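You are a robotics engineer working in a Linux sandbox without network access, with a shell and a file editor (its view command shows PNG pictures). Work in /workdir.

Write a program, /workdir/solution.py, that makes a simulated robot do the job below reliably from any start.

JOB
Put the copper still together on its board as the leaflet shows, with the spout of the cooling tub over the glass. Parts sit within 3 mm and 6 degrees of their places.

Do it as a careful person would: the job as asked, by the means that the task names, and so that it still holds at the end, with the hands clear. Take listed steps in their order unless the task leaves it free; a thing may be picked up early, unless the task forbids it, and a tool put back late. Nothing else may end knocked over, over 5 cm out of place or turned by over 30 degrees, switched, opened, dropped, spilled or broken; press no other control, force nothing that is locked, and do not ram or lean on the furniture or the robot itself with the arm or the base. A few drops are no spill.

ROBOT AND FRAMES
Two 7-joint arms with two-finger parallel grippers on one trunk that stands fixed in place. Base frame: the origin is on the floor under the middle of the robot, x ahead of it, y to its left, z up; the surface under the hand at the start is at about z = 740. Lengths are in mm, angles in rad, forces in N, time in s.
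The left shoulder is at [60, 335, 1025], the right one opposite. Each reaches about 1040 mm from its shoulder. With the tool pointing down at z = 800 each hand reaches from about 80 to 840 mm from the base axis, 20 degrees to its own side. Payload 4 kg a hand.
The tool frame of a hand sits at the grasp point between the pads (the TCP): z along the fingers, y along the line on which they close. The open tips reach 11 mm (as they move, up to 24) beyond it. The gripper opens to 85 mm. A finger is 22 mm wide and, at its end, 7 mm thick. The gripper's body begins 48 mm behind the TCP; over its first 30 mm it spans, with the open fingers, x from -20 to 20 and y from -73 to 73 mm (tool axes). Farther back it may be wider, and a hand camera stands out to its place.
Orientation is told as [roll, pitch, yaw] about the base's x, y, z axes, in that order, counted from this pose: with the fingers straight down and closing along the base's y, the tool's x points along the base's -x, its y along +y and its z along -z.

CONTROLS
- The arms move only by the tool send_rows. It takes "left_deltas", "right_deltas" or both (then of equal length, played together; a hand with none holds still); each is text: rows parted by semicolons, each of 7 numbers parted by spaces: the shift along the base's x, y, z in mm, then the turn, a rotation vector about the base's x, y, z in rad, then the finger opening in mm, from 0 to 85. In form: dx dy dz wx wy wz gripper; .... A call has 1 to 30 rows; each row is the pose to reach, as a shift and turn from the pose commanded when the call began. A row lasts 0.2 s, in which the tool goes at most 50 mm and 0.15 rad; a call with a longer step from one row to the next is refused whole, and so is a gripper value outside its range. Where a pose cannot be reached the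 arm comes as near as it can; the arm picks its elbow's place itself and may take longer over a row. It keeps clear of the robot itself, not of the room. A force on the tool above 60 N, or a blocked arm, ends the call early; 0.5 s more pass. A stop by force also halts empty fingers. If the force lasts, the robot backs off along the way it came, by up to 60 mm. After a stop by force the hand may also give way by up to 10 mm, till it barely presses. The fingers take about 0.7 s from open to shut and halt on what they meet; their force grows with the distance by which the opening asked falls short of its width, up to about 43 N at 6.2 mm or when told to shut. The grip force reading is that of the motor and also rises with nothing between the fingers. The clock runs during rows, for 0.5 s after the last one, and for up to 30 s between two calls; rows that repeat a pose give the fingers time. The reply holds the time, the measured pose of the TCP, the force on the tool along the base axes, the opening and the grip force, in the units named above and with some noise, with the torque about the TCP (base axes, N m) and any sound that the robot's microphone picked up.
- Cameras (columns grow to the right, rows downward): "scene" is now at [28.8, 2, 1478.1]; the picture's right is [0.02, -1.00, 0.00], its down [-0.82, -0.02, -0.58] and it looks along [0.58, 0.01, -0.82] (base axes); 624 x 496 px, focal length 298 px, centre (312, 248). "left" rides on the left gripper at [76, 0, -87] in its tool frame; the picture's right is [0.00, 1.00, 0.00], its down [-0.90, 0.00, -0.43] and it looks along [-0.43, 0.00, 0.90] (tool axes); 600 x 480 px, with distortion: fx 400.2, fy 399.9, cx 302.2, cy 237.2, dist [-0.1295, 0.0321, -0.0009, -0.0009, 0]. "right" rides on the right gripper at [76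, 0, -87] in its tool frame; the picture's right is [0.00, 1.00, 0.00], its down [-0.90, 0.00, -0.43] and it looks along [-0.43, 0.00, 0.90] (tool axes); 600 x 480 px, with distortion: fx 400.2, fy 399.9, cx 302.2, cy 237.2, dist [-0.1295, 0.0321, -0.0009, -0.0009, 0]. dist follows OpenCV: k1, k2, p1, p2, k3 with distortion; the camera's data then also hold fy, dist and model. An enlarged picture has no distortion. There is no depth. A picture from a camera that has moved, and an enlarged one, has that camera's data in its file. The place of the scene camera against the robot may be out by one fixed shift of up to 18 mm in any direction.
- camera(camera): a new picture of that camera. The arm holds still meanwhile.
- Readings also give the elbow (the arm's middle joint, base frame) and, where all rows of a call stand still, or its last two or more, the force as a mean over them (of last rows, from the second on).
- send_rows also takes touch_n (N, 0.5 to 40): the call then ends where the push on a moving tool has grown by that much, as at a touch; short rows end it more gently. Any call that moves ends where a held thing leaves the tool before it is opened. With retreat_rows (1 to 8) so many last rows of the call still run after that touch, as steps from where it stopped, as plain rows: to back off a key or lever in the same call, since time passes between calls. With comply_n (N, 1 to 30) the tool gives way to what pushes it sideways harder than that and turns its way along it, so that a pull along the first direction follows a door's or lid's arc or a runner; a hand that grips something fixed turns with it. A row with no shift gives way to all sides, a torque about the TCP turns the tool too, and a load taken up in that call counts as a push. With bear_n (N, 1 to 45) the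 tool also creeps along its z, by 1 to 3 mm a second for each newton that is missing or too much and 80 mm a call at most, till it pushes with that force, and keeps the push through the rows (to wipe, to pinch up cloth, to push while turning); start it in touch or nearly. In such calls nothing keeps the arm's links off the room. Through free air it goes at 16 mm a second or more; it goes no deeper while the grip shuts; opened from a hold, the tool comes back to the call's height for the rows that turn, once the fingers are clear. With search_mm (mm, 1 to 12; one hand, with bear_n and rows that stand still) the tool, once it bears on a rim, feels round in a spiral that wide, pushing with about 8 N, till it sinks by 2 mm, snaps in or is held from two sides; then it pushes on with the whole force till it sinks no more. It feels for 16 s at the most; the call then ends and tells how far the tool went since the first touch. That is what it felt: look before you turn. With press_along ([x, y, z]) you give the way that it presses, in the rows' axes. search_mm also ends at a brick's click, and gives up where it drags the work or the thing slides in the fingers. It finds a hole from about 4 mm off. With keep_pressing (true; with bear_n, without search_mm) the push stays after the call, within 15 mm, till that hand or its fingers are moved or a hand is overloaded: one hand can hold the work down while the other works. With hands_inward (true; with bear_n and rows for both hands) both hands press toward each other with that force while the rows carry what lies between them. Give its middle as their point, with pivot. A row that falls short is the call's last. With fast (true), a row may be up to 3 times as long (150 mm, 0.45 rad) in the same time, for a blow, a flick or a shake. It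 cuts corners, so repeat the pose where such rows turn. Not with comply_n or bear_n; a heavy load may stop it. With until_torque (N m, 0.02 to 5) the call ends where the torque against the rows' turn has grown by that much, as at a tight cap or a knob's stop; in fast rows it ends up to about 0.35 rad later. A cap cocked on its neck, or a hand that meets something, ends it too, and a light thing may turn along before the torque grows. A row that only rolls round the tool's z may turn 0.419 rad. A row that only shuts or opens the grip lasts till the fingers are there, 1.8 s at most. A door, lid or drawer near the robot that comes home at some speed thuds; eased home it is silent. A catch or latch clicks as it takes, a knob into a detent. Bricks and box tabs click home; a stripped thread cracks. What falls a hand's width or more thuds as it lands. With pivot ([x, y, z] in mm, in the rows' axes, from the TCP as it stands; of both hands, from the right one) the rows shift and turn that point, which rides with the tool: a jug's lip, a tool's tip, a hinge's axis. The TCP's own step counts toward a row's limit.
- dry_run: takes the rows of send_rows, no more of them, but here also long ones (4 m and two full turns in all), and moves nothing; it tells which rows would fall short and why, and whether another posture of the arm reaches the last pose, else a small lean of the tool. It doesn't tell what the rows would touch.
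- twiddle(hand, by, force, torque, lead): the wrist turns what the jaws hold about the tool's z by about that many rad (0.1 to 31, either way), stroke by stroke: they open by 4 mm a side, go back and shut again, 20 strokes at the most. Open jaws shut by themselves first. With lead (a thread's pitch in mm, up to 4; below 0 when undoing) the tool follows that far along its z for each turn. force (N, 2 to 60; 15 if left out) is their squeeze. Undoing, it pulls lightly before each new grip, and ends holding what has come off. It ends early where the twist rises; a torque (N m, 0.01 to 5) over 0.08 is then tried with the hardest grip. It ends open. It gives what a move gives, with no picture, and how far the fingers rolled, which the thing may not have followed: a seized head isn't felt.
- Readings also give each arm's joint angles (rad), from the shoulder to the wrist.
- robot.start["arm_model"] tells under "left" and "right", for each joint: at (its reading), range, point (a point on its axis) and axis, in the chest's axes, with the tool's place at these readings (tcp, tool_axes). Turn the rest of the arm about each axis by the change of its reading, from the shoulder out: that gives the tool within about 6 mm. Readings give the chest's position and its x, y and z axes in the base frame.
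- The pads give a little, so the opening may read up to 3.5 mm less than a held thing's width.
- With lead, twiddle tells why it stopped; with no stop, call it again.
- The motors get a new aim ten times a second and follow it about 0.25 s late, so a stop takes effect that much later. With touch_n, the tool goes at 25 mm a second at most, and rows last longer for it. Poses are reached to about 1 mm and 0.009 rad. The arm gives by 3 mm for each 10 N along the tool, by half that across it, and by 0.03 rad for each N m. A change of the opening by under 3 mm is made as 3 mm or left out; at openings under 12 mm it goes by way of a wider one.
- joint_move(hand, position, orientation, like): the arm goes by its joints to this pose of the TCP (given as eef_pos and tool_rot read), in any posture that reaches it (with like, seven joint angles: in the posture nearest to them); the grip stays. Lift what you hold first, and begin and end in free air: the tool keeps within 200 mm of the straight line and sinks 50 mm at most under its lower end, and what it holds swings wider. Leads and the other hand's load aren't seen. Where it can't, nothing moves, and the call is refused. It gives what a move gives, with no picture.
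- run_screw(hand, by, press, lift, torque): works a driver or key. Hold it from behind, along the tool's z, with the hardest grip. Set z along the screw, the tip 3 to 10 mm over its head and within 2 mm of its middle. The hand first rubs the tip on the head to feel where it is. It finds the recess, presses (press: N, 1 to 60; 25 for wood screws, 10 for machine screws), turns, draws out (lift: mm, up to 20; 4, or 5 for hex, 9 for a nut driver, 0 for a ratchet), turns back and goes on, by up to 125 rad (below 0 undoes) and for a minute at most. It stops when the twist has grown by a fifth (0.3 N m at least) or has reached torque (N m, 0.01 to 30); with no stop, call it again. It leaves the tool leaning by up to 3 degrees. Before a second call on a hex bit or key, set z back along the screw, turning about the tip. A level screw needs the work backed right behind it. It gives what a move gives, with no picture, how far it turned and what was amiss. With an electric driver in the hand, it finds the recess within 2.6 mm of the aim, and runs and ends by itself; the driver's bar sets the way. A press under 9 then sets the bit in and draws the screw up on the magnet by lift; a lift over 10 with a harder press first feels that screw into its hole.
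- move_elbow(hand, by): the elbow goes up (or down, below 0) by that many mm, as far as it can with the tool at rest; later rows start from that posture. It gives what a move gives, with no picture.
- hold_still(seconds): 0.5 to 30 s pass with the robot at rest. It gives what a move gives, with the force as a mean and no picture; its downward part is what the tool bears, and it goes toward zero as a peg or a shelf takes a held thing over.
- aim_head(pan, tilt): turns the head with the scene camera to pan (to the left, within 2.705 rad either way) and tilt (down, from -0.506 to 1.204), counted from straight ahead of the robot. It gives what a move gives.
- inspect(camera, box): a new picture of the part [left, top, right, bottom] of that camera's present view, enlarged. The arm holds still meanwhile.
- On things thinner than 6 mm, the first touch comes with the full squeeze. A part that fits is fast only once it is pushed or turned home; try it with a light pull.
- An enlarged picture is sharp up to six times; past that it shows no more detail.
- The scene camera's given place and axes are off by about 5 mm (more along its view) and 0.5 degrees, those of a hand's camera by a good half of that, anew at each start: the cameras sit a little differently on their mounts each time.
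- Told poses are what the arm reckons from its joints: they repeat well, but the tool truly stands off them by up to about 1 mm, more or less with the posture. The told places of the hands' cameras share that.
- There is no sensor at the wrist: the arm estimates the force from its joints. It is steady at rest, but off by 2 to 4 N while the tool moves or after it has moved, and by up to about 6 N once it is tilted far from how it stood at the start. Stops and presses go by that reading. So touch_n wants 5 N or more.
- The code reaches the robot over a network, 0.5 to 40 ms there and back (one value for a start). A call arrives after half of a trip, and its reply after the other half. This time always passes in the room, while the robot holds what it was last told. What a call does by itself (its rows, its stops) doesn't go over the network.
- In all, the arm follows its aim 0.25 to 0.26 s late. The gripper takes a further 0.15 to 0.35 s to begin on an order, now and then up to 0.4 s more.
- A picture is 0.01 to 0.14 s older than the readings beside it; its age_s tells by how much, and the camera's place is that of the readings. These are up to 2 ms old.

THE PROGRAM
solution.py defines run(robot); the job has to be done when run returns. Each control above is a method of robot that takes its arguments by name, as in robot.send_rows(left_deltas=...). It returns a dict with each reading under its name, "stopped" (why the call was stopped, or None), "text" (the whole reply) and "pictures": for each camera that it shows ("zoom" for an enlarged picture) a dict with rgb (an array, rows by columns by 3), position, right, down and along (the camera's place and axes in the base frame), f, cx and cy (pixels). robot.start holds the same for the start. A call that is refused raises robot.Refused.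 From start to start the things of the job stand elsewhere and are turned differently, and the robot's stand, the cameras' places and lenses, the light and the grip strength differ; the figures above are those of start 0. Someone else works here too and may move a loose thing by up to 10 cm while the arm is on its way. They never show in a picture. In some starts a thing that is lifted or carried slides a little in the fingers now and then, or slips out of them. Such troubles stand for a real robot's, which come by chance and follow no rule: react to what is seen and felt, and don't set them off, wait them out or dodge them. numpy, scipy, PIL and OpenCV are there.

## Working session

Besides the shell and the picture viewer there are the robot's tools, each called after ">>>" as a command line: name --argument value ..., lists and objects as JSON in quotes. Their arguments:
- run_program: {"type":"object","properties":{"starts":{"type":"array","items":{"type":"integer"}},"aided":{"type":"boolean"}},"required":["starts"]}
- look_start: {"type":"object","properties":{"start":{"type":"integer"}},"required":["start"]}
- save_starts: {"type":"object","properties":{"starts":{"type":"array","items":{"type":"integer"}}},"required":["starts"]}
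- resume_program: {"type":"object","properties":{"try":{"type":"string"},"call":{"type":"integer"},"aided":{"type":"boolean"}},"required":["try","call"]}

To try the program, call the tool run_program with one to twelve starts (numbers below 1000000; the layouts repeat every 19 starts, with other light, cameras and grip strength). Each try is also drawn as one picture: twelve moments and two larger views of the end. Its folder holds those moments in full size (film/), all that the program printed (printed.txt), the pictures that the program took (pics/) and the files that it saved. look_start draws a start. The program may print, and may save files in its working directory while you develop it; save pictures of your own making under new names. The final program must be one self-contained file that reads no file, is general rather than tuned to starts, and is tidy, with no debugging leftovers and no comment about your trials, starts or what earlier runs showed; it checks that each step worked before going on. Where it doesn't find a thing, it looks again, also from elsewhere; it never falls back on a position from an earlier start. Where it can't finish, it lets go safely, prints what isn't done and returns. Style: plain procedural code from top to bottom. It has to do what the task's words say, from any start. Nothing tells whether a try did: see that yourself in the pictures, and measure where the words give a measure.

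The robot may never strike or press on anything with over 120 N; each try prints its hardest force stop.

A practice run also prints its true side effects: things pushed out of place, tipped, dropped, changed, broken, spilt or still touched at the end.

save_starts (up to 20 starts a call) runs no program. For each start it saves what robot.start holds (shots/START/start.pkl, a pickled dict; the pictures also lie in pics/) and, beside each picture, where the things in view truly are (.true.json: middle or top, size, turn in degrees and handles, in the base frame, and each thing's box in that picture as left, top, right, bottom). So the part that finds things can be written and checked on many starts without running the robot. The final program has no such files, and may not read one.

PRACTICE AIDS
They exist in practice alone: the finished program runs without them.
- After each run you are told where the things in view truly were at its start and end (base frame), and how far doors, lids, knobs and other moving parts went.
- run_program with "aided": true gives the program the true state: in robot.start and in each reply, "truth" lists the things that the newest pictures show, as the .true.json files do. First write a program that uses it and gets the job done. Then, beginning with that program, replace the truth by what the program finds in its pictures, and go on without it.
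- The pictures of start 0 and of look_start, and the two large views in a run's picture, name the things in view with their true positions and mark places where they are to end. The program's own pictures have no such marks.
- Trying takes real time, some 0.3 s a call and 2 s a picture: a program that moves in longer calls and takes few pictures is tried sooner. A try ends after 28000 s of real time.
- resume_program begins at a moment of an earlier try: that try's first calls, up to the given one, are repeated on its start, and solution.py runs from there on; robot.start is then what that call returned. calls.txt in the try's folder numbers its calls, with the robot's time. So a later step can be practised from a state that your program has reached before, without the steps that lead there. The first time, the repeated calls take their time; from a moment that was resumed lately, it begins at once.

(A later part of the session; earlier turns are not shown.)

View /workdir/pics/scenes0.png

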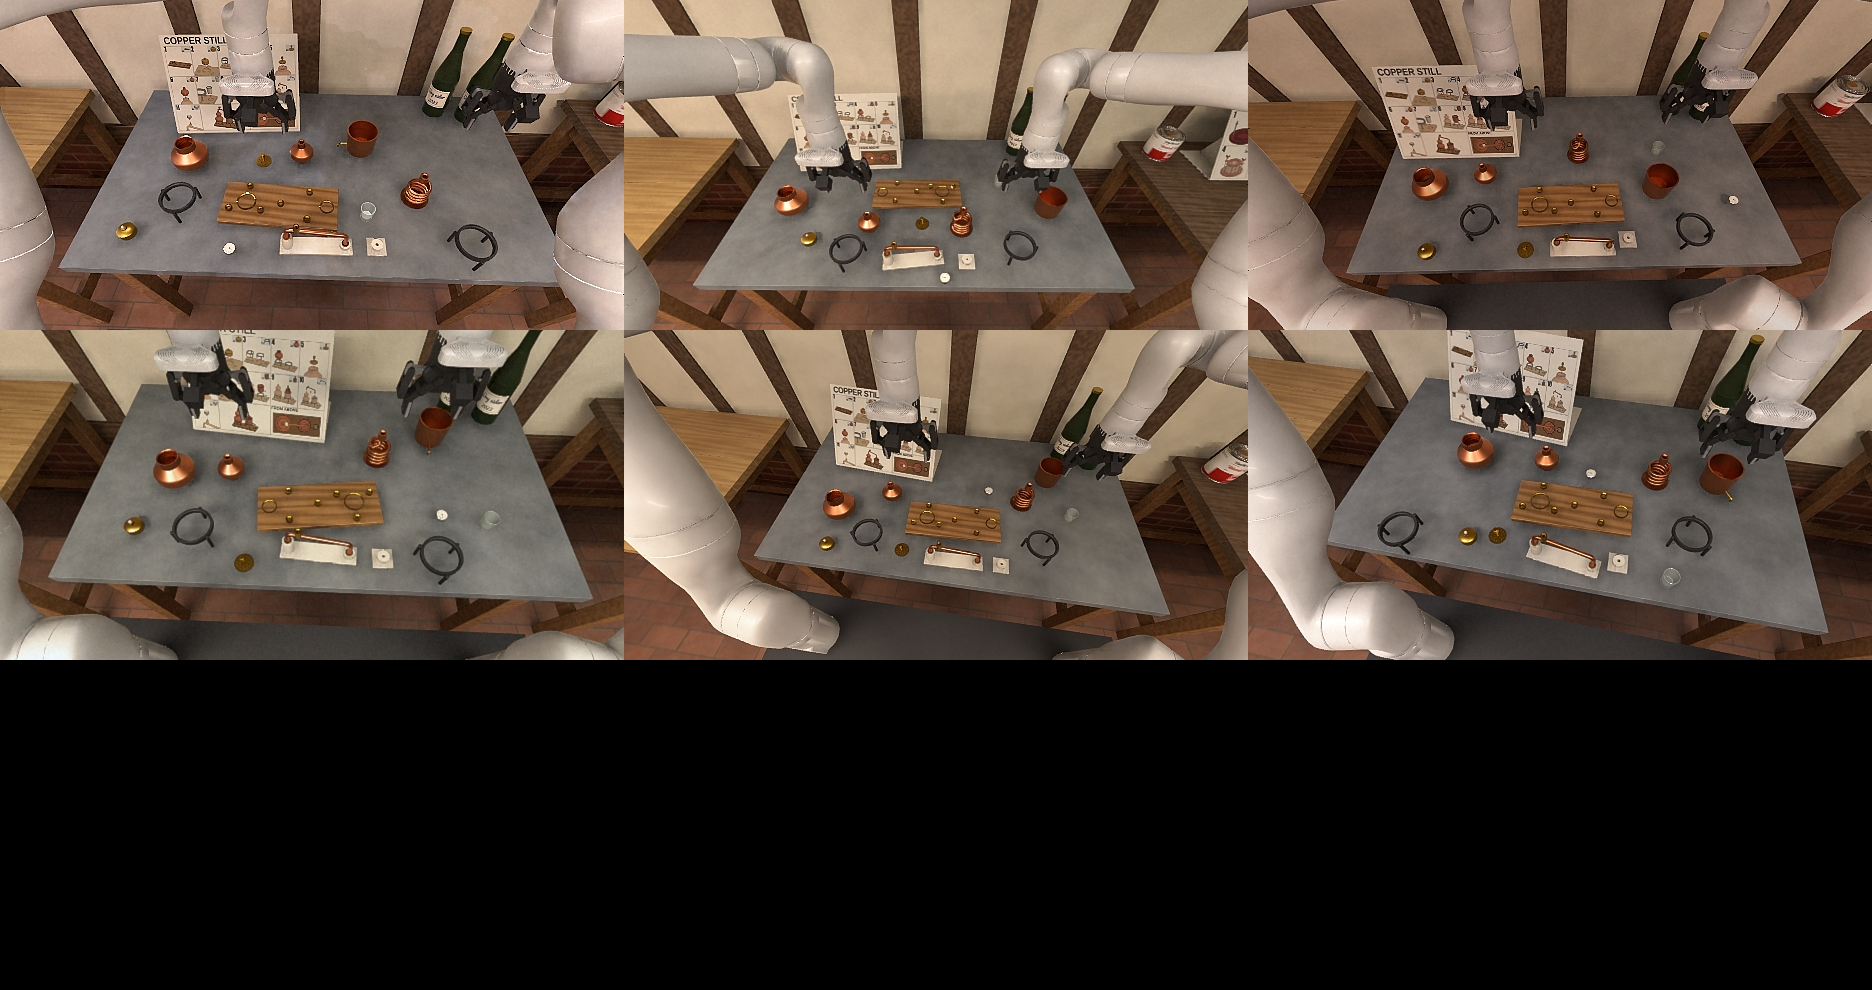

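View /workdir/pics/scenes1.png

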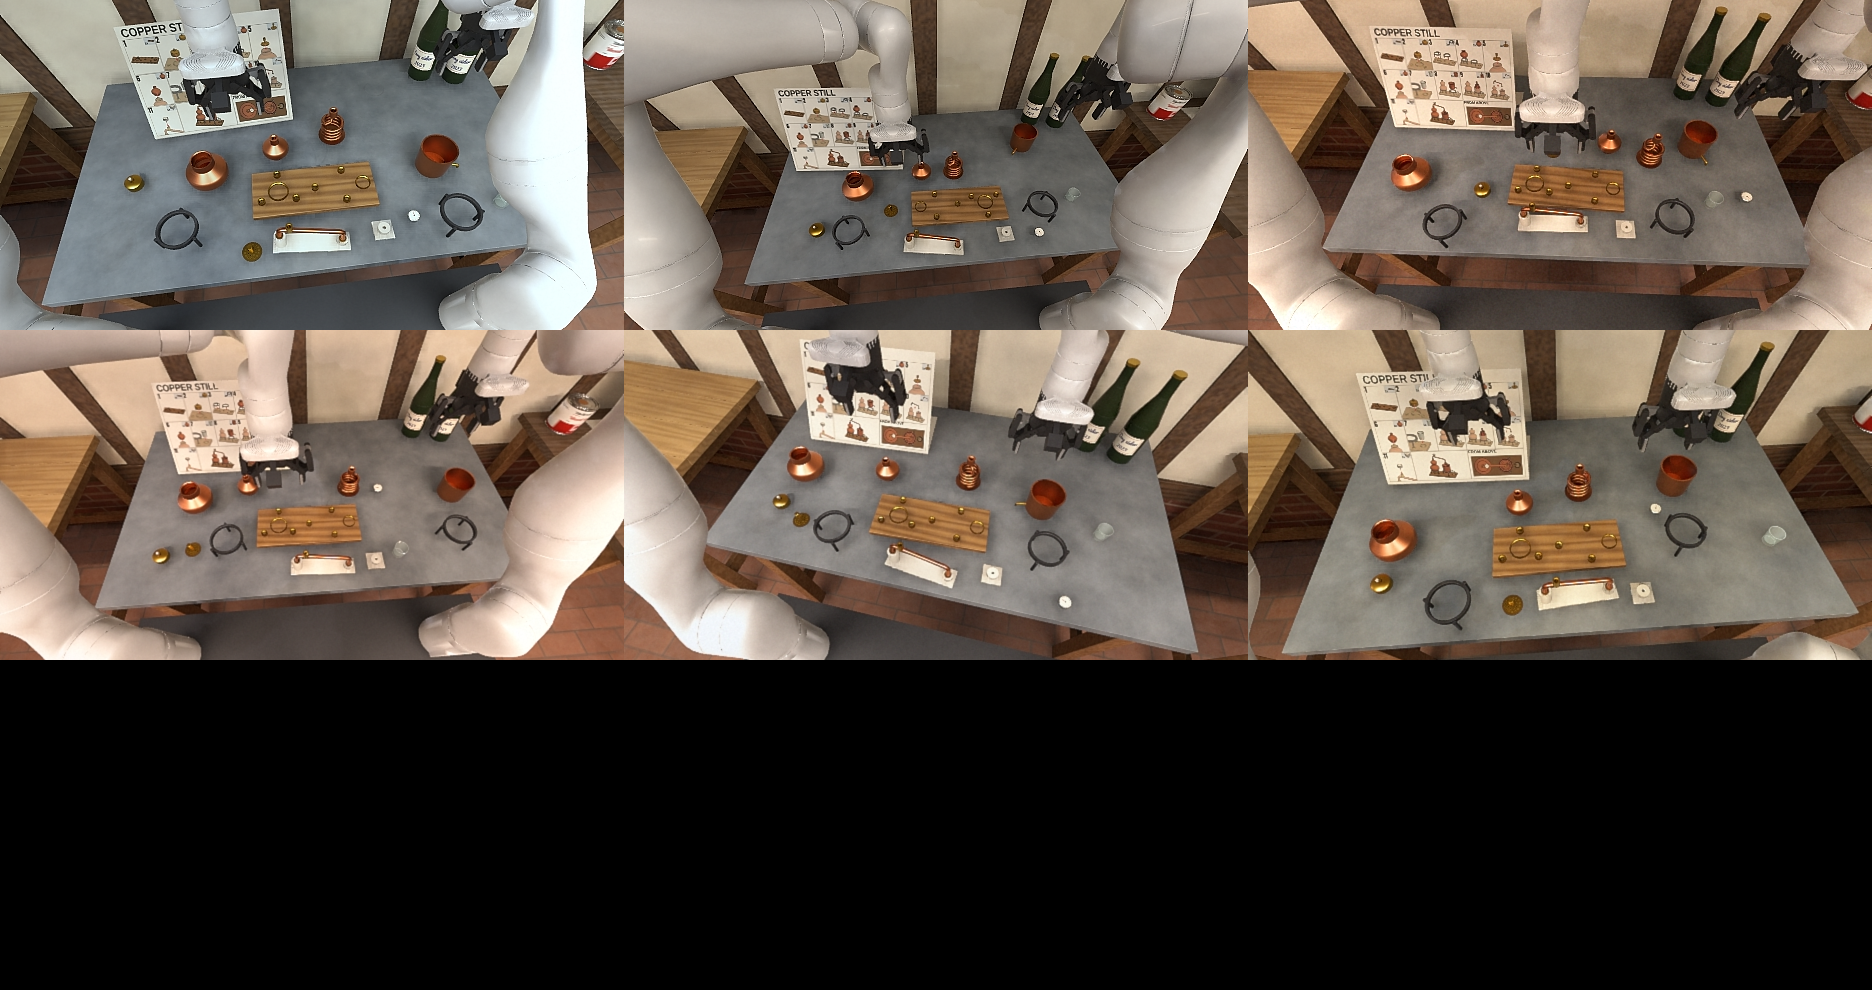

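View /workdir/pics/scenes2.png

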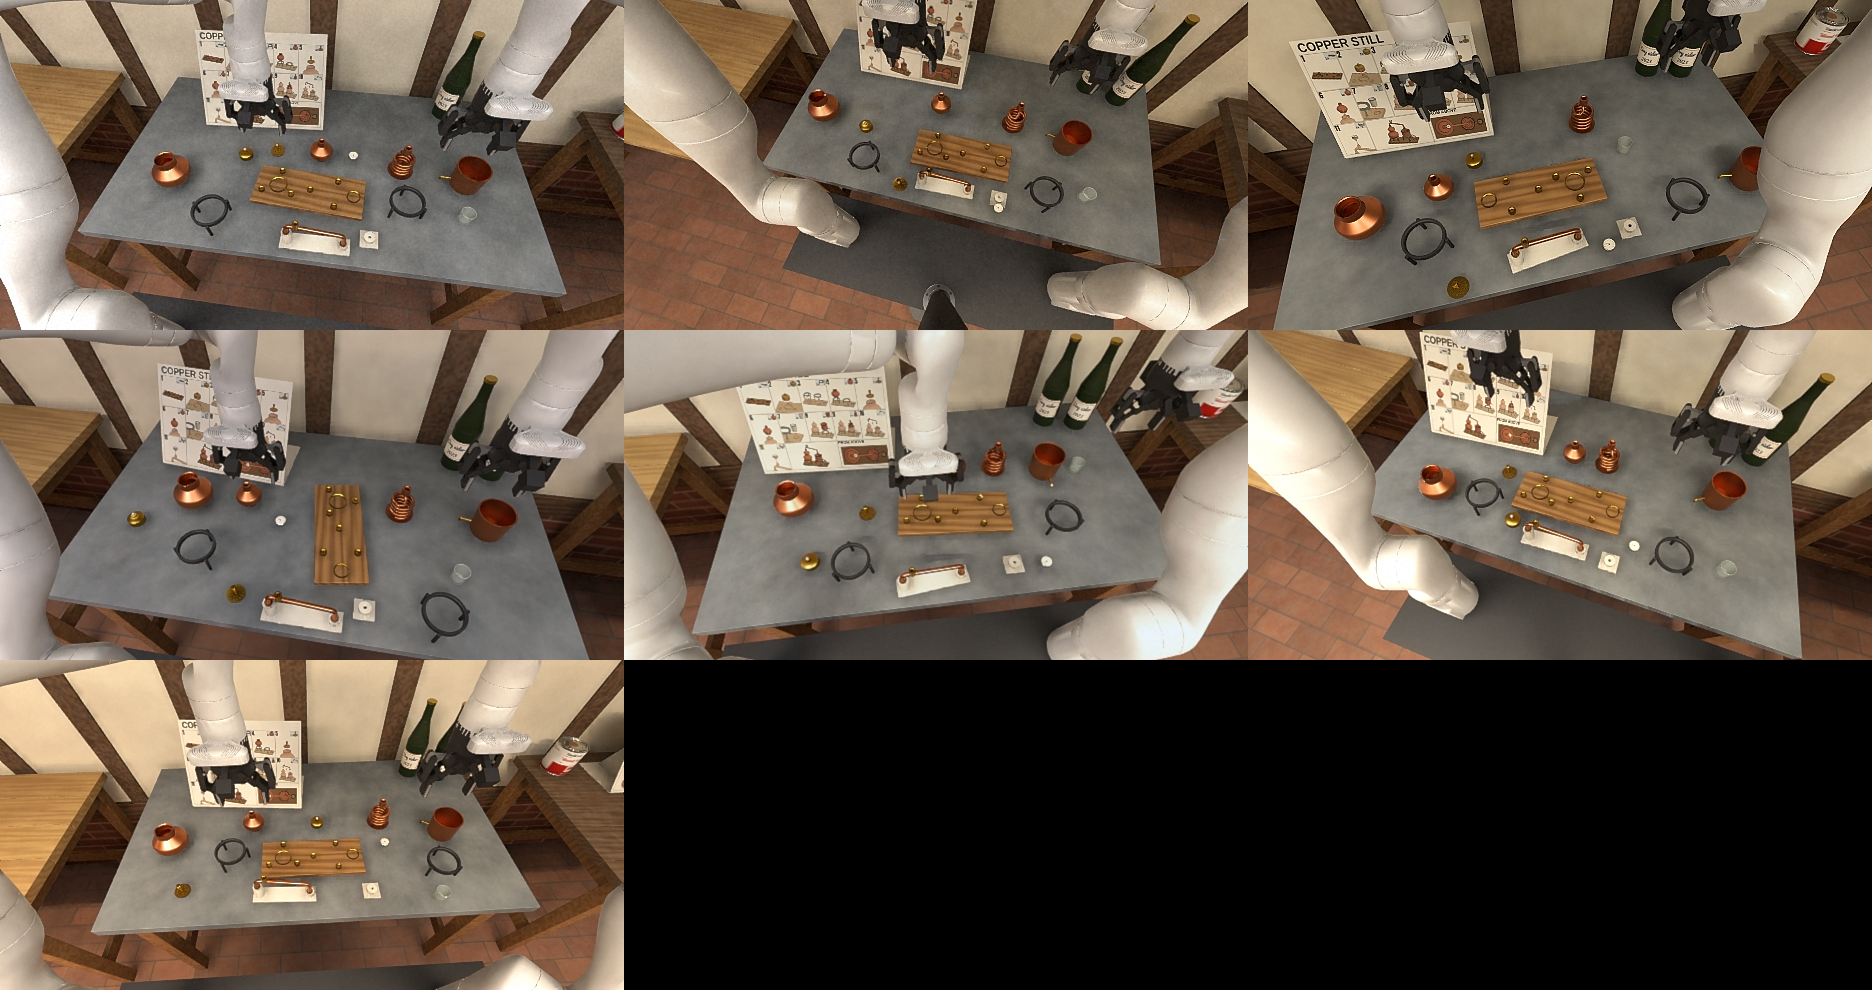

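```bash
cd /workdir; cat > solution.py <<'E'
import numpy as np
def run(robot):
    r=robot.inspect(camera="scene", box=[110,75,280,200])
    print(r['text']); print({k:v for k,v in r['pictures']['zoom'].items() if k!='rgb'}, r['pictures']['zoom']['rgb'].shape)
    for b in ([115,90,200,158],[185,90,270,158],[125,130,210,198],[190,130,275,198]):
        robot.inspect(camera="scene", box=b)
    for t in robot.start['truth']:
        print(t)
        if 'box' in t:
            l,tp,rr,b=t['box']; cx=(l+rr)/2; cy=(tp+b)/2; w=max(52,(rr-l)*0.6)
    for b in ([140,195,244,278],[230,210,334,293],[290,210,394,293],[340,170,444,253],[400,170,504,253],[400,230,504,313],[260,245,364,328]):
        robot.inspect(camera="scene", box=b)
E
```

```text
(no output)
```

>>> run_program --starts '[8]' --aided true

```text
start 8: the program ran to its end; ended at 0 s after 12 calls; force stops 0; side effects: none; picture: runs/002_start8/film.png
truly, at the start (base frame, mm): still board middle [453.0, 2.0, 753.0], turned -92.0 degrees; spirit burner middle [437.0, 250.0, 758.0], turned 83.0 degrees; iron tripod middle [311.0, 324.0, 767.0], turned -171.0 degrees; iron tripod middle [351.0, -278.0, 767.0], turned 104.0 degrees; copper boiler middle [473.0, 463.0, 783.0], turned 109.0 degrees; brass sieve middle [592.0, 50.0, 759.0], turned -165.0 degrees; onion head middle [613.0, -128.0, 777.0], turned -74.0 degrees; tasting glass middle [416.0, -408.0, 762.0], turned -7.0 degrees; cooling tub middle [607.0, -400.0, 781.0], turned -156.0 degrees; copper coil middle [576.0, -255.0, 792.0], turned 103.0 degrees; swan neck middle [339.0, 38.0, 799.0], turned -90.0 degrees; dial thermometer middle [430.0, -503.0, 754.0], turned 47.0 degrees; pipe rest middle [339.0, 38.0,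 768.0], turned -90.0 degrees; thermometer rest middle [330.0, -160.0, 749.0], turned -90.0 degrees; cider bottle middle [850.0, -530.0, 890.0], turned -129.0 degrees; cider bottle middle [880.0, -420.0, 890.0], turned -133.0 degrees
truly, at the end (base frame, mm): still board middle [453.0, 2.0, 753.0], turned -92.0 degrees; spirit burner middle [437.0, 250.0, 758.0], turned 83.0 degrees; iron tripod middle [311.0, 324.0, 767.0], turned -171.0 degrees; iron tripod middle [351.0, -278.0, 767.0], turned 104.0 degrees; copper boiler middle [473.0, 463.0, 783.0], turned 109.0 degrees; brass sieve middle [592.0, 50.0, 759.0], turned -165.0 degrees; onion head middle [613.0, -128.0, 777.0], turned -74.0 degrees; tasting glass middle [416.0, -408.0, 762.0], turned -7.0 degrees; cooling tub middle [607.0, -400.0, 781.0], turned -156.0 degrees; copper coil middle [576.0, -255.0, 792.0], turned 103.0 degrees; swan neck middle [339.0, 38.0, 799.0], turned -90.0 degrees; dial thermometer middle [430.0, -503.0, 754.0], turned 47.0 degrees; pipe rest middle [339.0, 38.0, 768.0], turned -90.0 degrees; thermometer rest middle [330.0, -160.0, 749.0], turned -90.0 degrees; cider bottle middle [850.0, -530.0, 890.0], turned -129.0 degrees; cider bottle middle [880.0, -420.0, 890.0], turned -133.0 degrees
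2.8,    3.2, 1472. ]), 'right': array([ 0.0391, -0.9992,  0.    ]), 'down': array([-0.8566, -0.0336, -0.5149]), 'along': array([ 0.5145,  0.0201, -0.8572]), 'f': 1050.4, 'cx': 741.5, 'cy': 653.6, 'age_s': 0.048} (496, 624, 3)
{'name': 'still board', 'centre': [453.0, 2.0, 753.0], 'size': [330.0, 136.0, 26.0], 'yaw': -92.0, 'tilt': 0, 'foot_top_z': [740.0, 766.0]}
{'name': 'spirit burner', 'centre': [437.0, 250.0, 758.0], 'size': [46.0, 46.0, 36.0], 'yaw': 83.0, 'tilt': 0, 'foot_top_z': [740.0, 776.0]}
{'name': 'iron tripod', 'centre': [311.0, 324.0, 767.0], 'size': [106.0, 99.0, 54.0], 'yaw': -171.0, 'tilt': 0, 'foot_top_z': [740.0, 794.0]}
{'name': 'iron tripod', 'centre': [351.0, -278.0, 767.0], 'size': [106.0, 99.0, 54.0], 'yaw': 104.0, 'tilt': 0, 'foot_top_z': [740.0, 794.0]}
{'name': 'copper boiler', 'centre': [473.0, 463.0, 783.0], 'size': [112.0, 112.0, 86.0], 'yaw': 109.0, 'tilt': 0, 'foot_top_z': [740.0, 826.0]}
{'name': 'brass sieve', 'centre': [592.0, 50.0, 759.0], 'size': [49.0, 49.0, 38.0], 'yaw': -165.0, 'tilt': 0, 'foot_top_z': [740.0, 778.0]}
{'name': 'onion head', 'centre': [613.0, -128.0, 777.0], 'size': [75.0, 75.0, 74.0], 'yaw': -74.0, 'tilt': 0, 'foot_top_z': [740.0, 814.0]}
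{'name': 'tasting glass', 'centre': [416.0, -408.0, 762.0], 'size': [40.0, 40.0, 44.0], 'yaw': -7.0, 'tilt': 0, 'foot_top_z': [740.0, 784.0]}
{'name': 'cooling tub', 'centre': [607.0, -400.0, 781.0], 'size': [125.0, 98.0, 82.0], 'yaw': -156.0, 'tilt': 0, 'foot_top_z': [740.0, 822.0]}
{'name': 'copper coil', 'centre': [576.0, -255.0, 792.0], 'size': [81.0, 81.0, 104.0], 'yaw': 103.0, 'tilt': 0, 'foot_top_z': [740.0, 844.0]}
{'name': 'swan neck', 'centre': [339.0, 38.0, 799.0], 'size': [169.0, 19.0, 101.0], 'yaw': -90.0, 'tilt': 0, 'foot_top_z': [748.0, 849.0]}
{'name': 'dial thermometer', 'centre': [430.0, -503.0, 754.0], 'size': [30.0, 30.0, 28.0], 'yaw': 47.0, 'tilt': 0, 'foot_top_z': [740.0, 768.0]}
{'name': 'pipe rest', 'centre': [339.0, 38.0, 768.0], 'size': [190.0, 48.0, 56.0], 'yaw': -90.0, 'tilt': 0, 'foot_top_z': [740.0, 795.0]}
{'name': 'thermometer rest', 'centre': [330.0, -160.0, 749.0], 'size': [50.0, 50.0, 19.0], 'yaw': -90.0, 'tilt': 0, 'foot_top_z': [740.0, 759.0]}
{'name': 'cider bottle', 'centre': [850.0, -530.0, 890.0], 'size': [80.0, 80.0, 300.0], 'yaw': -129.0, 'tilt': 0, 'foot_top_z': [740.0, 1040.0]}
{'name': 'cider bottle', 'centre': [880.0, -420.0, 890.0], 'size': [80.0, 80.0, 300.0], 'yaw': -133.0, 'tilt': 0, 'foot_top_z': [740.0, 1040.0]}
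```

```bash
cd /workdir; ls -R runs/002_start8; cat runs/002_start8/calls.txt; head -40 runs/002_start8/printed.txt | cut -c1-400
```

```text
runs/002_start8:
calls.txt
film
film.png
pics
printed.txt
solution.py

runs/002_start8/film:
00_0s.png
01_0s.png
02_0s.png
03_0s.png
04_0s.png
05_0s.png
06_0s.png
07_0s.png
08_0s.png
09_0s.png
10_0s.png
11_0s.png

runs/002_start8/pics:
000_left.json
000_left.png
000_right.json
000_right.png
000_scene.json
000_scene.png
001_zoom.json
001_zoom.png
002_zoom.json
002_zoom.png
003_zoom.json
003_zoom.png
004_zoom.json
004_zoom.png
005_zoom.json
005_zoom.png
006_zoom.json
006_zoom.png
007_zoom.json
007_zoom.png
008_zoom.json
008_zoom.png
009_zoom.json
009_zoom.png
010_zoom.json
010_zoom.png
011_zoom.json
011_zoom.png
012_zoom.json
012_zoom.png
1 0.0 s inspect
2 0.1 s inspect
3 0.1 s inspect
4 0.1 s inspect
5 0.1 s inspect
6 0.1 s inspect
7 0.2 s inspect
8 0.2 s inspect
9 0.2 s inspect
10 0.2 s inspect
11 0.3 s inspect
12 0.3 s inspect
3.67 times; it has an f, cx and cy of its own
{'position': array([  22.8,    3.2, 1472. ]), 'right': array([ 0.0391, -0.9992,  0.    ]), 'down': array([-0.8566, -0.0336, -0.5149]), 'along': array([ 0.5145,  0.0201, -0.8572]), 'f': 1050.4, 'cx': 741.5, 'cy': 653.6, 'age_s': 0.048} (496, 624, 3)
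{'name': 'still board', 'centre': [453.0, 2.0, 753.0], 'size': [330.0, 136.0, 26.0], 'yaw': -92.0, 'tilt': 0, 'foot_top_z': [740.0, 766.0]}
{'name': 'spirit burner', 'centre': [437.0, 250.0, 758.0], 'size': [46.0, 46.0, 36.0], 'yaw': 83.0, 'tilt': 0, 'foot_top_z': [740.0, 776.0]}
{'name': 'iron tripod', 'centre': [311.0, 324.0, 767.0], 'size': [106.0, 99.0, 54.0], 'yaw': -171.0, 'tilt': 0, 'foot_top_z': [740.0, 794.0]}
{'name': 'iron tripod', 'centre': [351.0, -278.0, 767.0], 'size': [106.0, 99.0, 54.0], 'yaw': 104.0, 'tilt': 0, 'foot_top_z': [740.0, 794.0]}
{'name': 'copper boiler', 'centre': [473.0, 463.0, 783.0], 'size': [112.0, 112.0, 86.0], 'yaw': 109.0, 'tilt': 0, 'foot_top_z': [740.0, 826.0]}
{'name': 'brass sieve', 'centre': [592.0, 50.0, 759.0], 'size': [49.0, 49.0, 38.0], 'yaw': -165.0, 'tilt': 0, 'foot_top_z': [740.0, 778.0]}
{'name': 'onion head', 'centre': [613.0, -128.0, 777.0], 'size': [75.0, 75.0, 74.0], 'yaw': -74.0, 'tilt': 0, 'foot_top_z': [740.0, 814.0]}
{'name': 'tasting glass', 'centre': [416.0, -408.0, 762.0], 'size': [40.0, 40.0, 44.0], 'yaw': -7.0, 'tilt': 0, 'foot_top_z': [740.0, 784.0]}
{'name': 'cooling tub', 'centre': [607.0, -400.0, 781.0], 'size': [125.0, 98.0, 82.0], 'yaw': -156.0, 'tilt': 0, 'foot_top_z': [740.0, 822.0]}
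{'name': 'copper coil', 'centre': [576.0, -255.0, 792.0], 'size': [81.0, 81.0, 104.0], 'yaw': 103.0, 'tilt': 0, 'foot_top_z': [740.0, 844.0]}
{'name': 'swan neck', 'centre': [339.0, 38.0, 799.0], 'size': [169.0, 19.0, 101.0], 'yaw': -90.0, 'tilt': 0, 'foot_top_z': [748.0, 849.0]}
{'name': 'dial thermometer', 'centre': [430.0, -503.0, 754.0], 'size': [30.0, 30.0, 28.0], 'yaw': 47.0, 'tilt': 0, 'foot_top_z': [740.0, 768.0]}
{'name': 'pipe rest', 'centre': [339.0, 38.0, 768.0], 'size': [190.0, 48.0, 56.0], 'yaw': -90.0, 'tilt': 0, 'foot_top_z': [740.0, 795.0]}
{'name': 'thermometer rest', 'centre': [330.0, -160.0, 749.0], 'size': [50.0, 50.0, 19.0], 'yaw': -90.0, 'tilt': 0, 'foot_top_z': [740.0, 759.0]}
{'name': 'cider bottle', 'centre': [850.0, -530.0, 890.0], 'size': [80.0, 80.0, 300.0], 'yaw': -129.0, 'tilt': 0, 'foot_top_z': [740.0, 1040.0]}
{'name': 'cider bottle', 'centre': [880.0, -420.0, 890.0], 'size': [80.0, 80.0, 300.0], 'yaw': -133.0, 'tilt': 0, 'foot_top_z': [740.0, 1040.0]}
```

View /workdir/runs/002_start8/film.png

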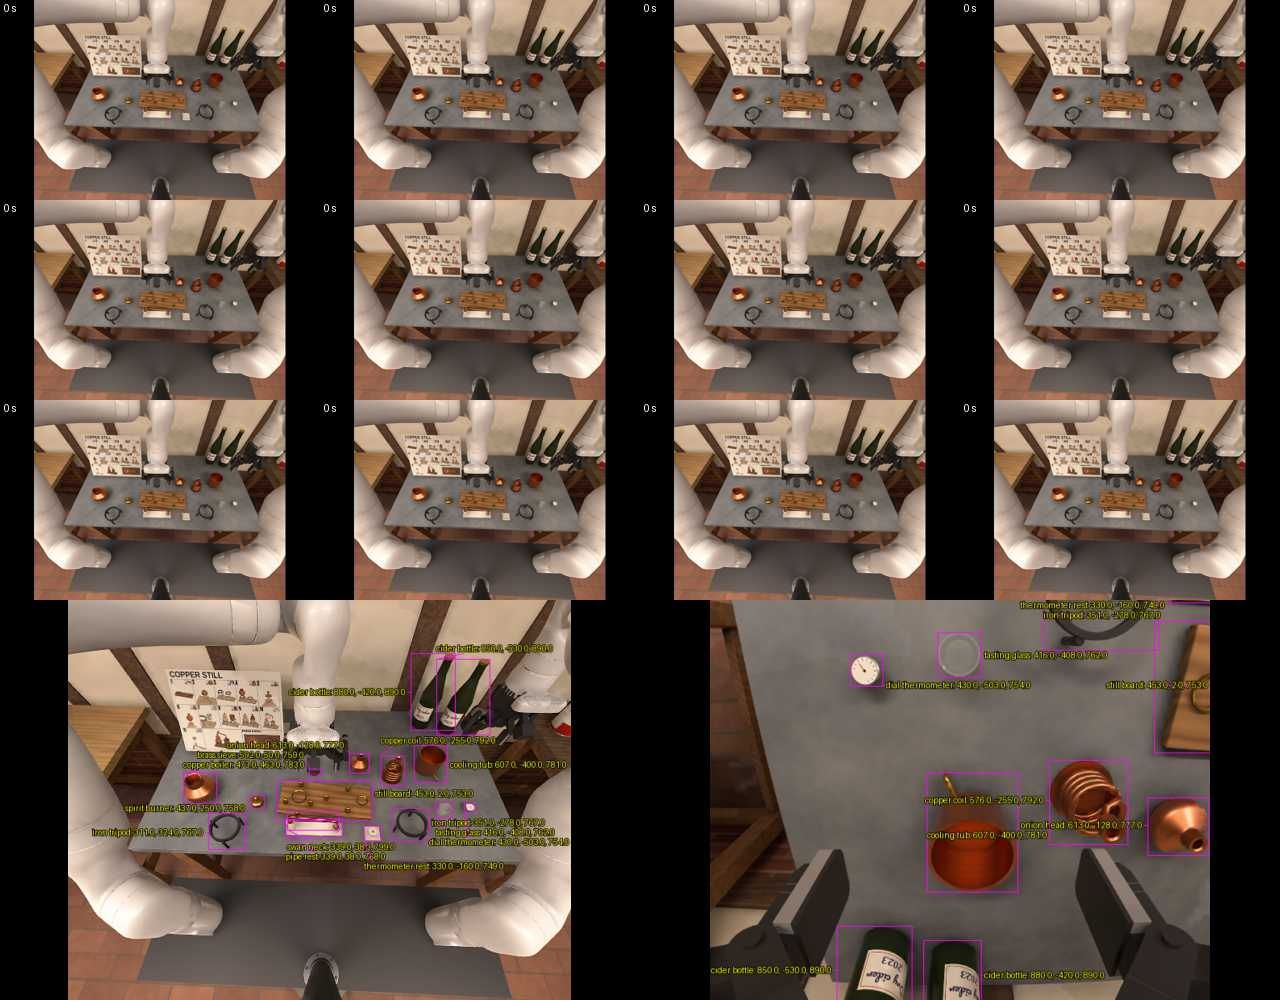

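```bash
cd /workdir; cat > mont.py <<'E'
import sys
from PIL import Image
# usage: mont.py out cols scale files...
out=sys.argv[1]; cols=int(sys.argv[2]); sc=float(sys.argv[3]); fs=sys.argv[4:]
ims=[Image.open(f).convert('RGB') for f in fs]
ims=[i.resize((int(i.width*sc),int(i.height*sc)),Image.LANCZOS) for i in ims]
w=max(i.width for i in ims); h=max(i.height for i in ims)
W=Image.new('RGB',(w*cols,h*((len(ims)+cols-1)//cols)))
for k,i in enumerate(ims): W.paste(i,(w*(k%cols),h*(k//cols)))
W.save(out)
E
P=runs/002_start8/pics; python3 mont.py pics/a.png 2 1.5 $P/00{2,3,4,5}_zoom.png;  python3 mont.py pics/b.png 3 1 $P/0{06,07,09,10,11,12}_zoom.png
```

```text
(no output)
```

View /workdir/pics/a.png

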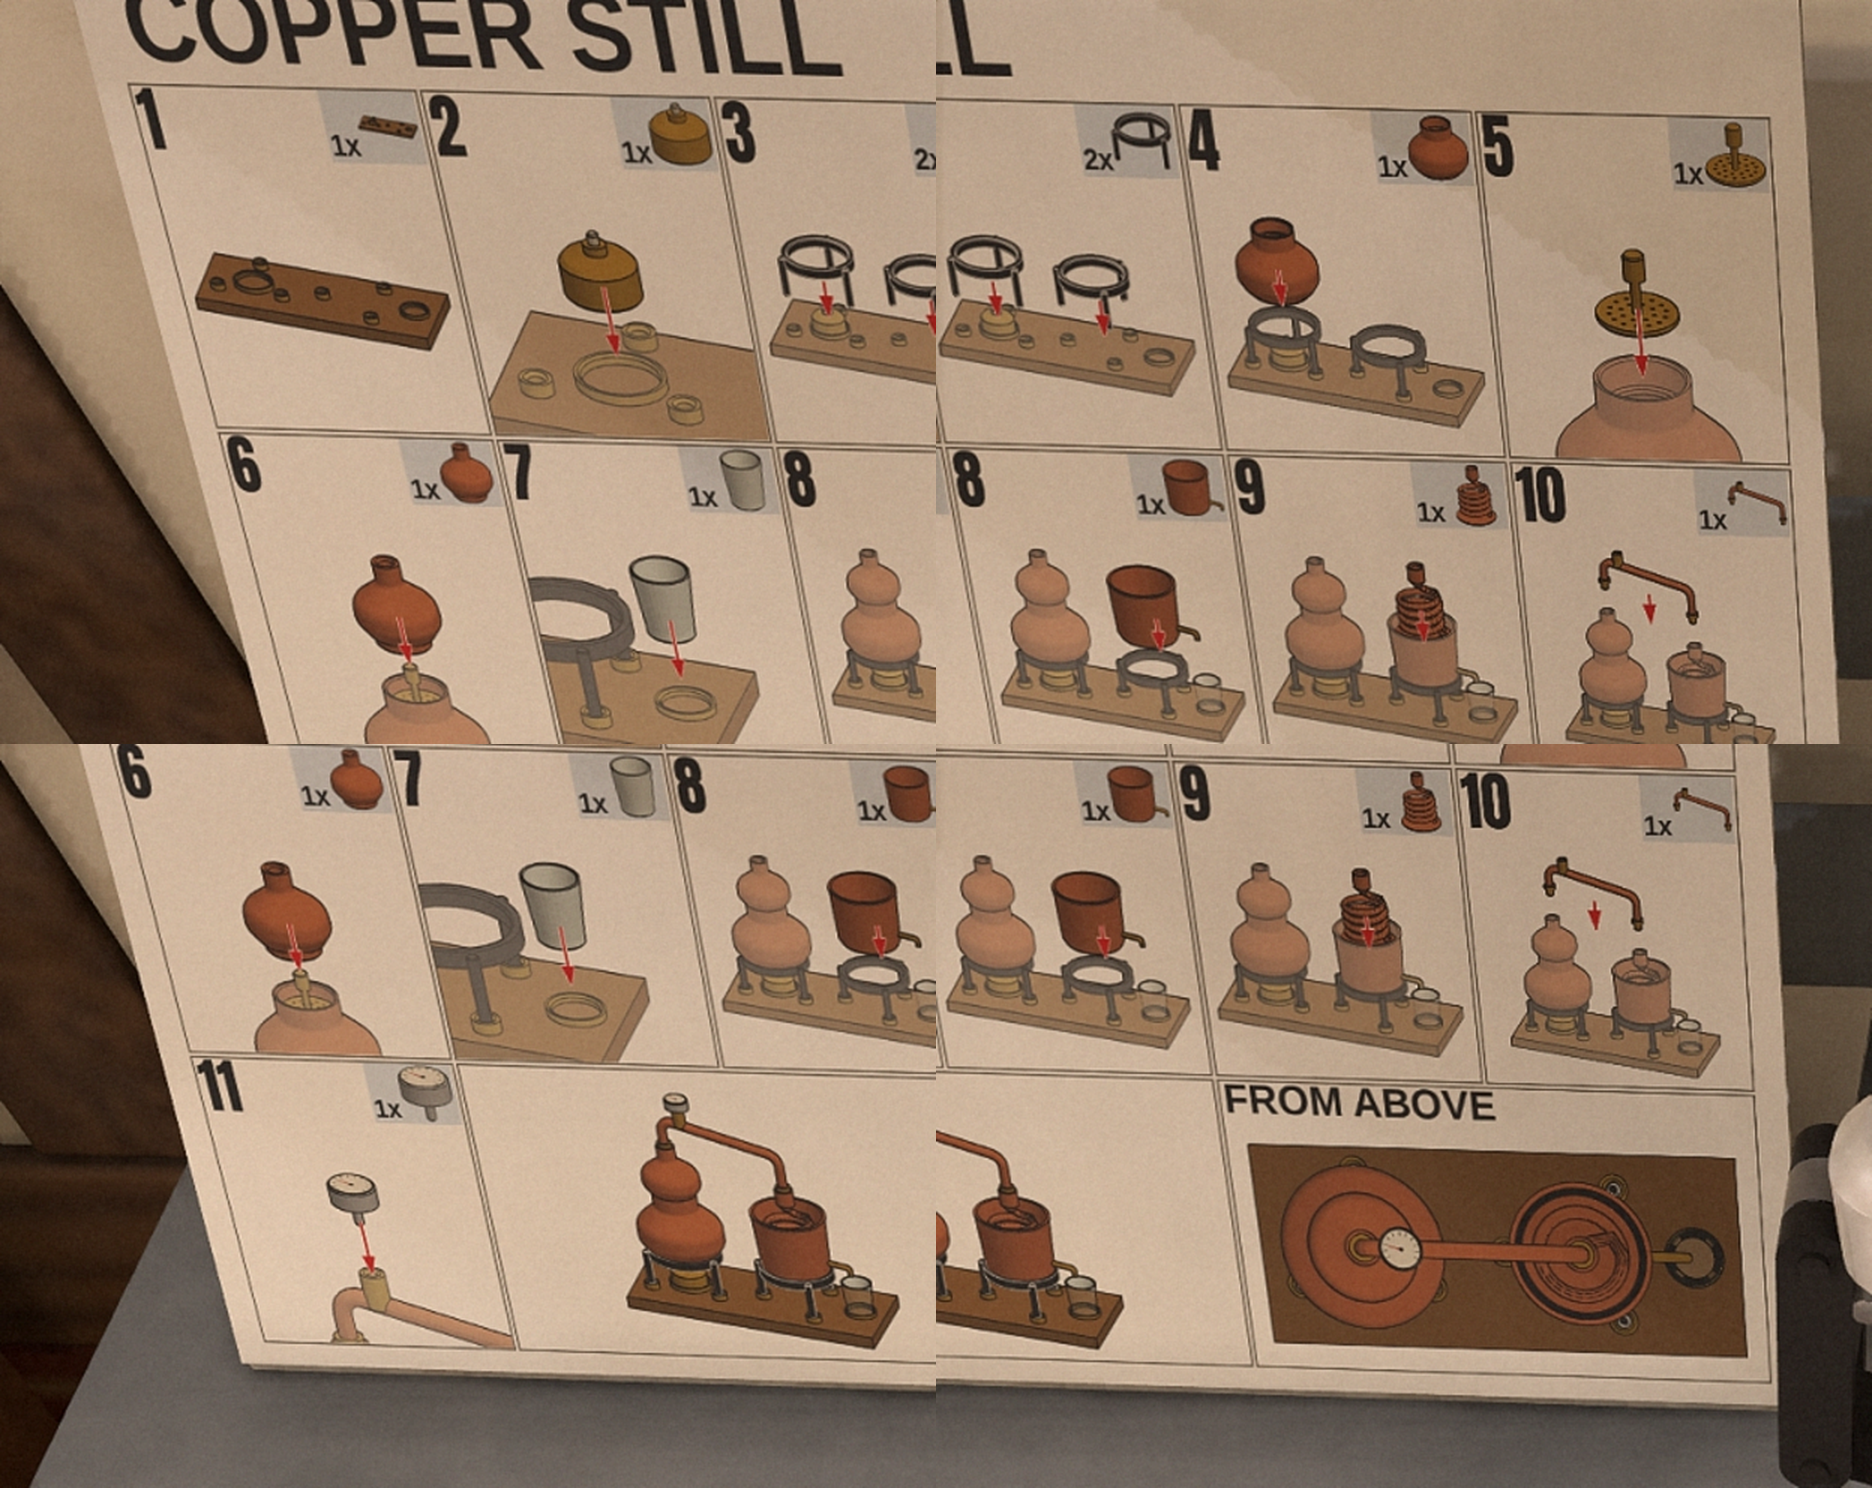

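View /workdir/pics/b.png

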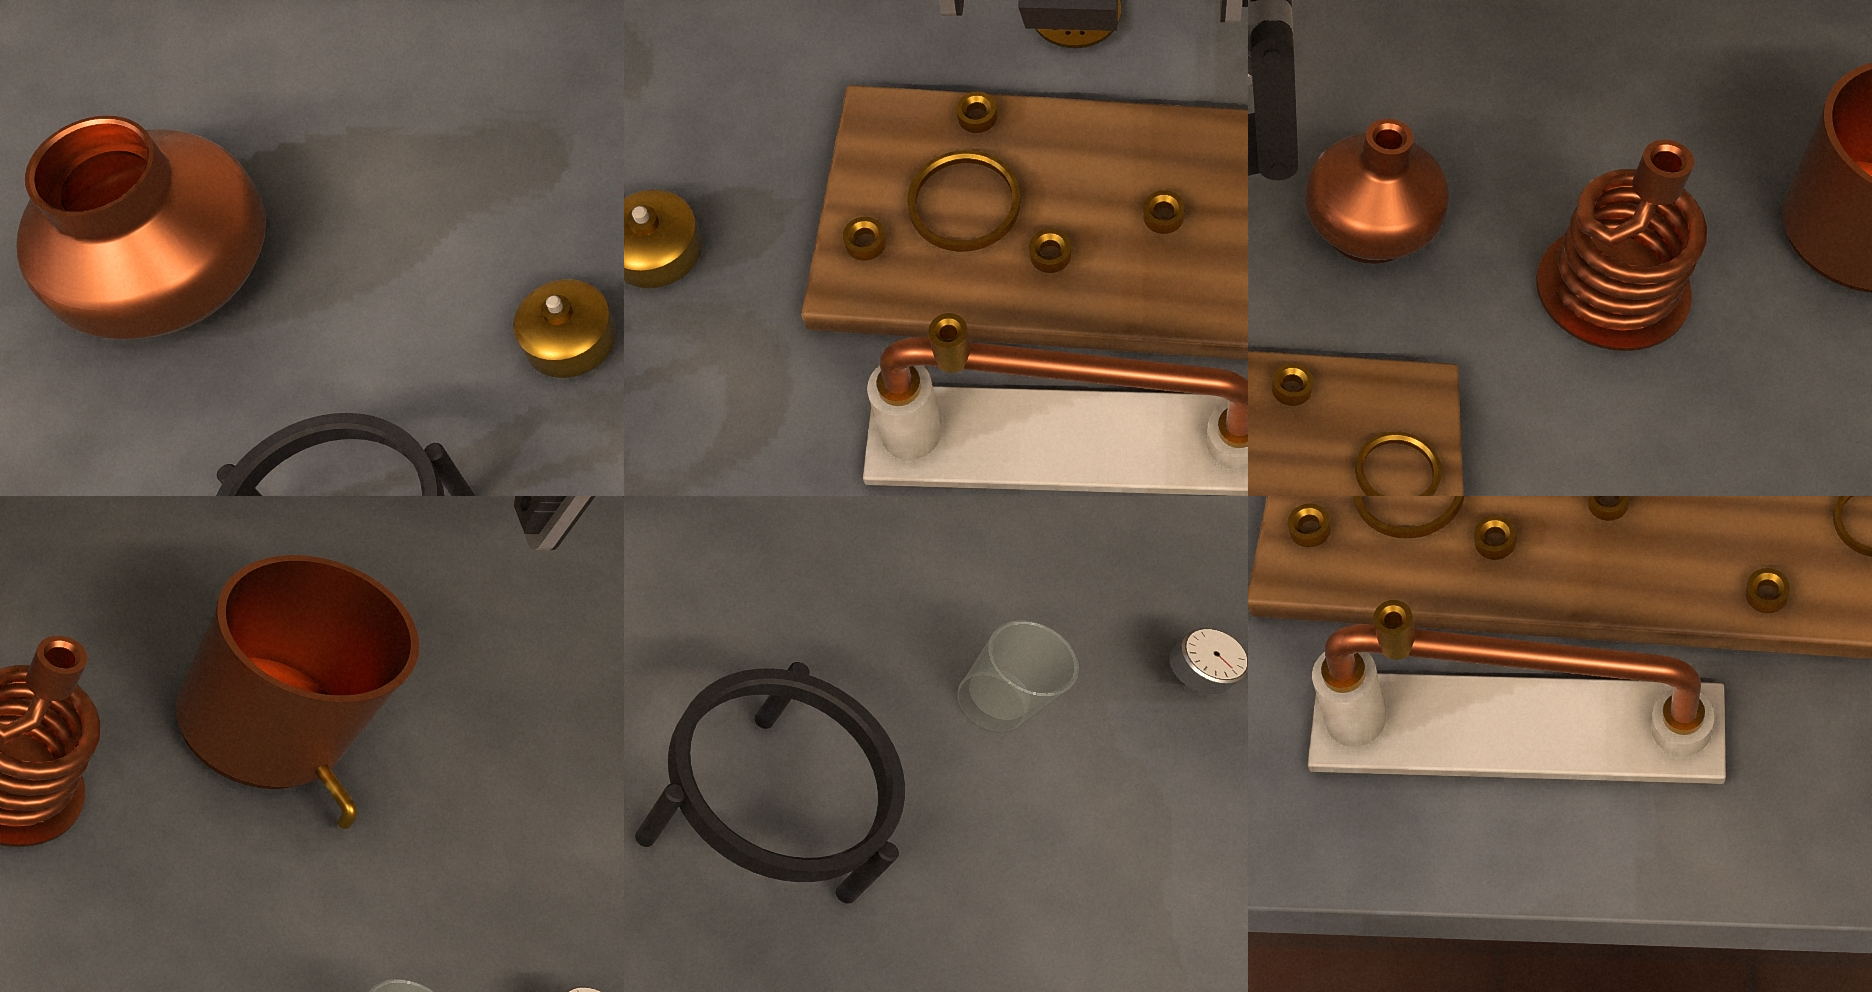

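>>> look_start --start 15

```text
time: 0.0
left_eef_pos: [496.1, 220.7, 983.8]
left_tool_rot: [0.0, -0.002, 0.0]
left_wrist_force: [0.0, 0.0, 0.0]
left_ft_torque: [0.0, 0.0, 0.0]
left_gripper_width: 85.2
left_gripper_force: 0.0
left_joint angles: [-0.234, 0.49, -0.73, 1.559, 0.34, 1.222, 2.588]
left_elbow: [247.1, 382.1, 1398.2]
right_eef_pos: [481.6, -251.0, 1039.2]
right_tool_rot: [0.001, 0.0, 0.002]
right_wrist_force: [0.0, 0.0, 0.0]
right_ft_torque: [0.0, 0.0, 0.0]
right_gripper_width: 85.2
right_gripper_force: 0.0
right_joint angles: [-0.557, 0.578, -1.246, 1.496, 0.548, 1.459, 2.443]
right_elbow: [246.1, -457.0, 1380.1]
chest position: [0.1, -0.1, 1024.7]
chest axes: [[1.0, 0.0004, 0.0], [-0.0004, 1.0, 0.0], [0.0, 0.0, 1.0]]
head pan, tilt: [0.147, 0.916]
pictures: runs/003_start15/pics/000_scene.png, runs/003_start15/pics/000_right.png, runs/003_start15/pics/000_left.png
```

View /workdir/runs/003_start15/pics/000_scene.png

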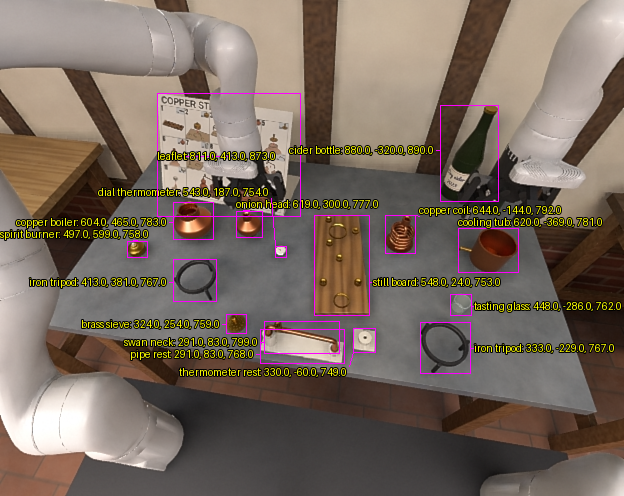

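```bash
cd /workdir; mkdir -p dev; cat > dev/xlib.py <<'E'
import numpy as np, time, pickle
from scipy.spatial.transform import Rotation as Rot
R0=np.diag([-1.,1,-1])
G={}
def upd(r):
    G['r']=r; return r
def pose(h):
    r=G['r']; return np.array(r[h+'_eef_pos'],float), Rot.from_euler('xyz',r[h+'_tool_rot']).as_matrix()@R0
def rz(a): return Rot.from_rotvec([0,0,a]).as_matrix()
def rowsto(h,p,R,g,step=45,ang=0.14):
    p0,Rc=pose(h); d=np.array(p,float)-p0; w=Rot.from_matrix(R@Rc.T).as_rotvec()
    n=int(max(1,np.ceil(np.linalg.norm(d)/step),np.ceil(np.linalg.norm(w)/ang)))
    return ';'.join(' '.join('%.4f'%v for v in [*(d*k/n),*(w*k/n),g]) for k in range(1,n+1))
def go(robot,h,p,R,g=85,step=45,**kw):
    r=upd(robot.send_rows(**{h+'_deltas':rowsto(h,p,R,g,step)},**kw))
    if r['stopped']: print('stopped',r['stopped'])
    return r
def proj(c,P):
    d=np.array(P,float)-c['position']; x=d@c['right']/(d@c['along']); y=d@c['down']/(d@c['along'])
    if 'dist' in c:
        k1,k2,p1,p2,k3=c['dist']; r2=x*x+y*y; s=1+k1*r2+k2*r2*r2
        x,y=x*s+2*p1*x*y+p2*(r2+2*x*x),y*s+p1*(r2+2*y*y)+2*p2*x*y
    return np.array([c['cx']+c['f']*x,c['cy']+c.get('fy',c['f'])*y])
E
cat dev/xlib.py > solution.py; cat >> solution.py <<'E'
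def run(robot):
    import os,sys
    print(os.getcwd(), os.path.exists('/workdir/dev/xlib.py'), os.cpu_count(), sys.version)
    upd(robot.start)
    p,R=pose('left')
    t=time.time()
    r=go(robot,'left',p+[0,150,0],R); print(time.time()-t, r['text'], list(r.keys()), list(r['pictures'].keys()))
    t=time.time()
    r=robot.camera(camera='left'); print(time.time()-t, r['text'], list(r.keys()), list(r['pictures'].keys()))
    for rows in ['0 0 0 0 0 -1.5 85','0 0 0 0 0 1.5 85;0 0 0 0 0 3 85;0 0 0 0 0 4.5 85;0 0 0 0 0 6 85','200 0 0 0 0 0 85;400 0 0 0 0 0 85;600 0 0 0 0 0 85','0 -600 0 0 0 0 85','-300 -100 0 0 0 0 85']:
        t=time.time()
        r=robot.dry_run(left_deltas=rows); print(time.time()-t, rows, r)
    for a in (1.5,3.0,4.5,3.0,1.5,0,-1,-2):
        t=time.time()
        r=go(robot,'left',p+[0,150,0],rz(a)@R); print(a,time.time()-t, r['time'], r['left_eef_pos'],r['left_tool_rot'],r['left_joint angles'],r['left_elbow'],r['left_wrist_force'])
    print(r['text'])
    t=time.time()
    r=robot.aim_head(pan=0,tilt=0.95);print(time.time()-t, r['text'], list(r['pictures'].keys()))
E
```

```text
(no output)
```

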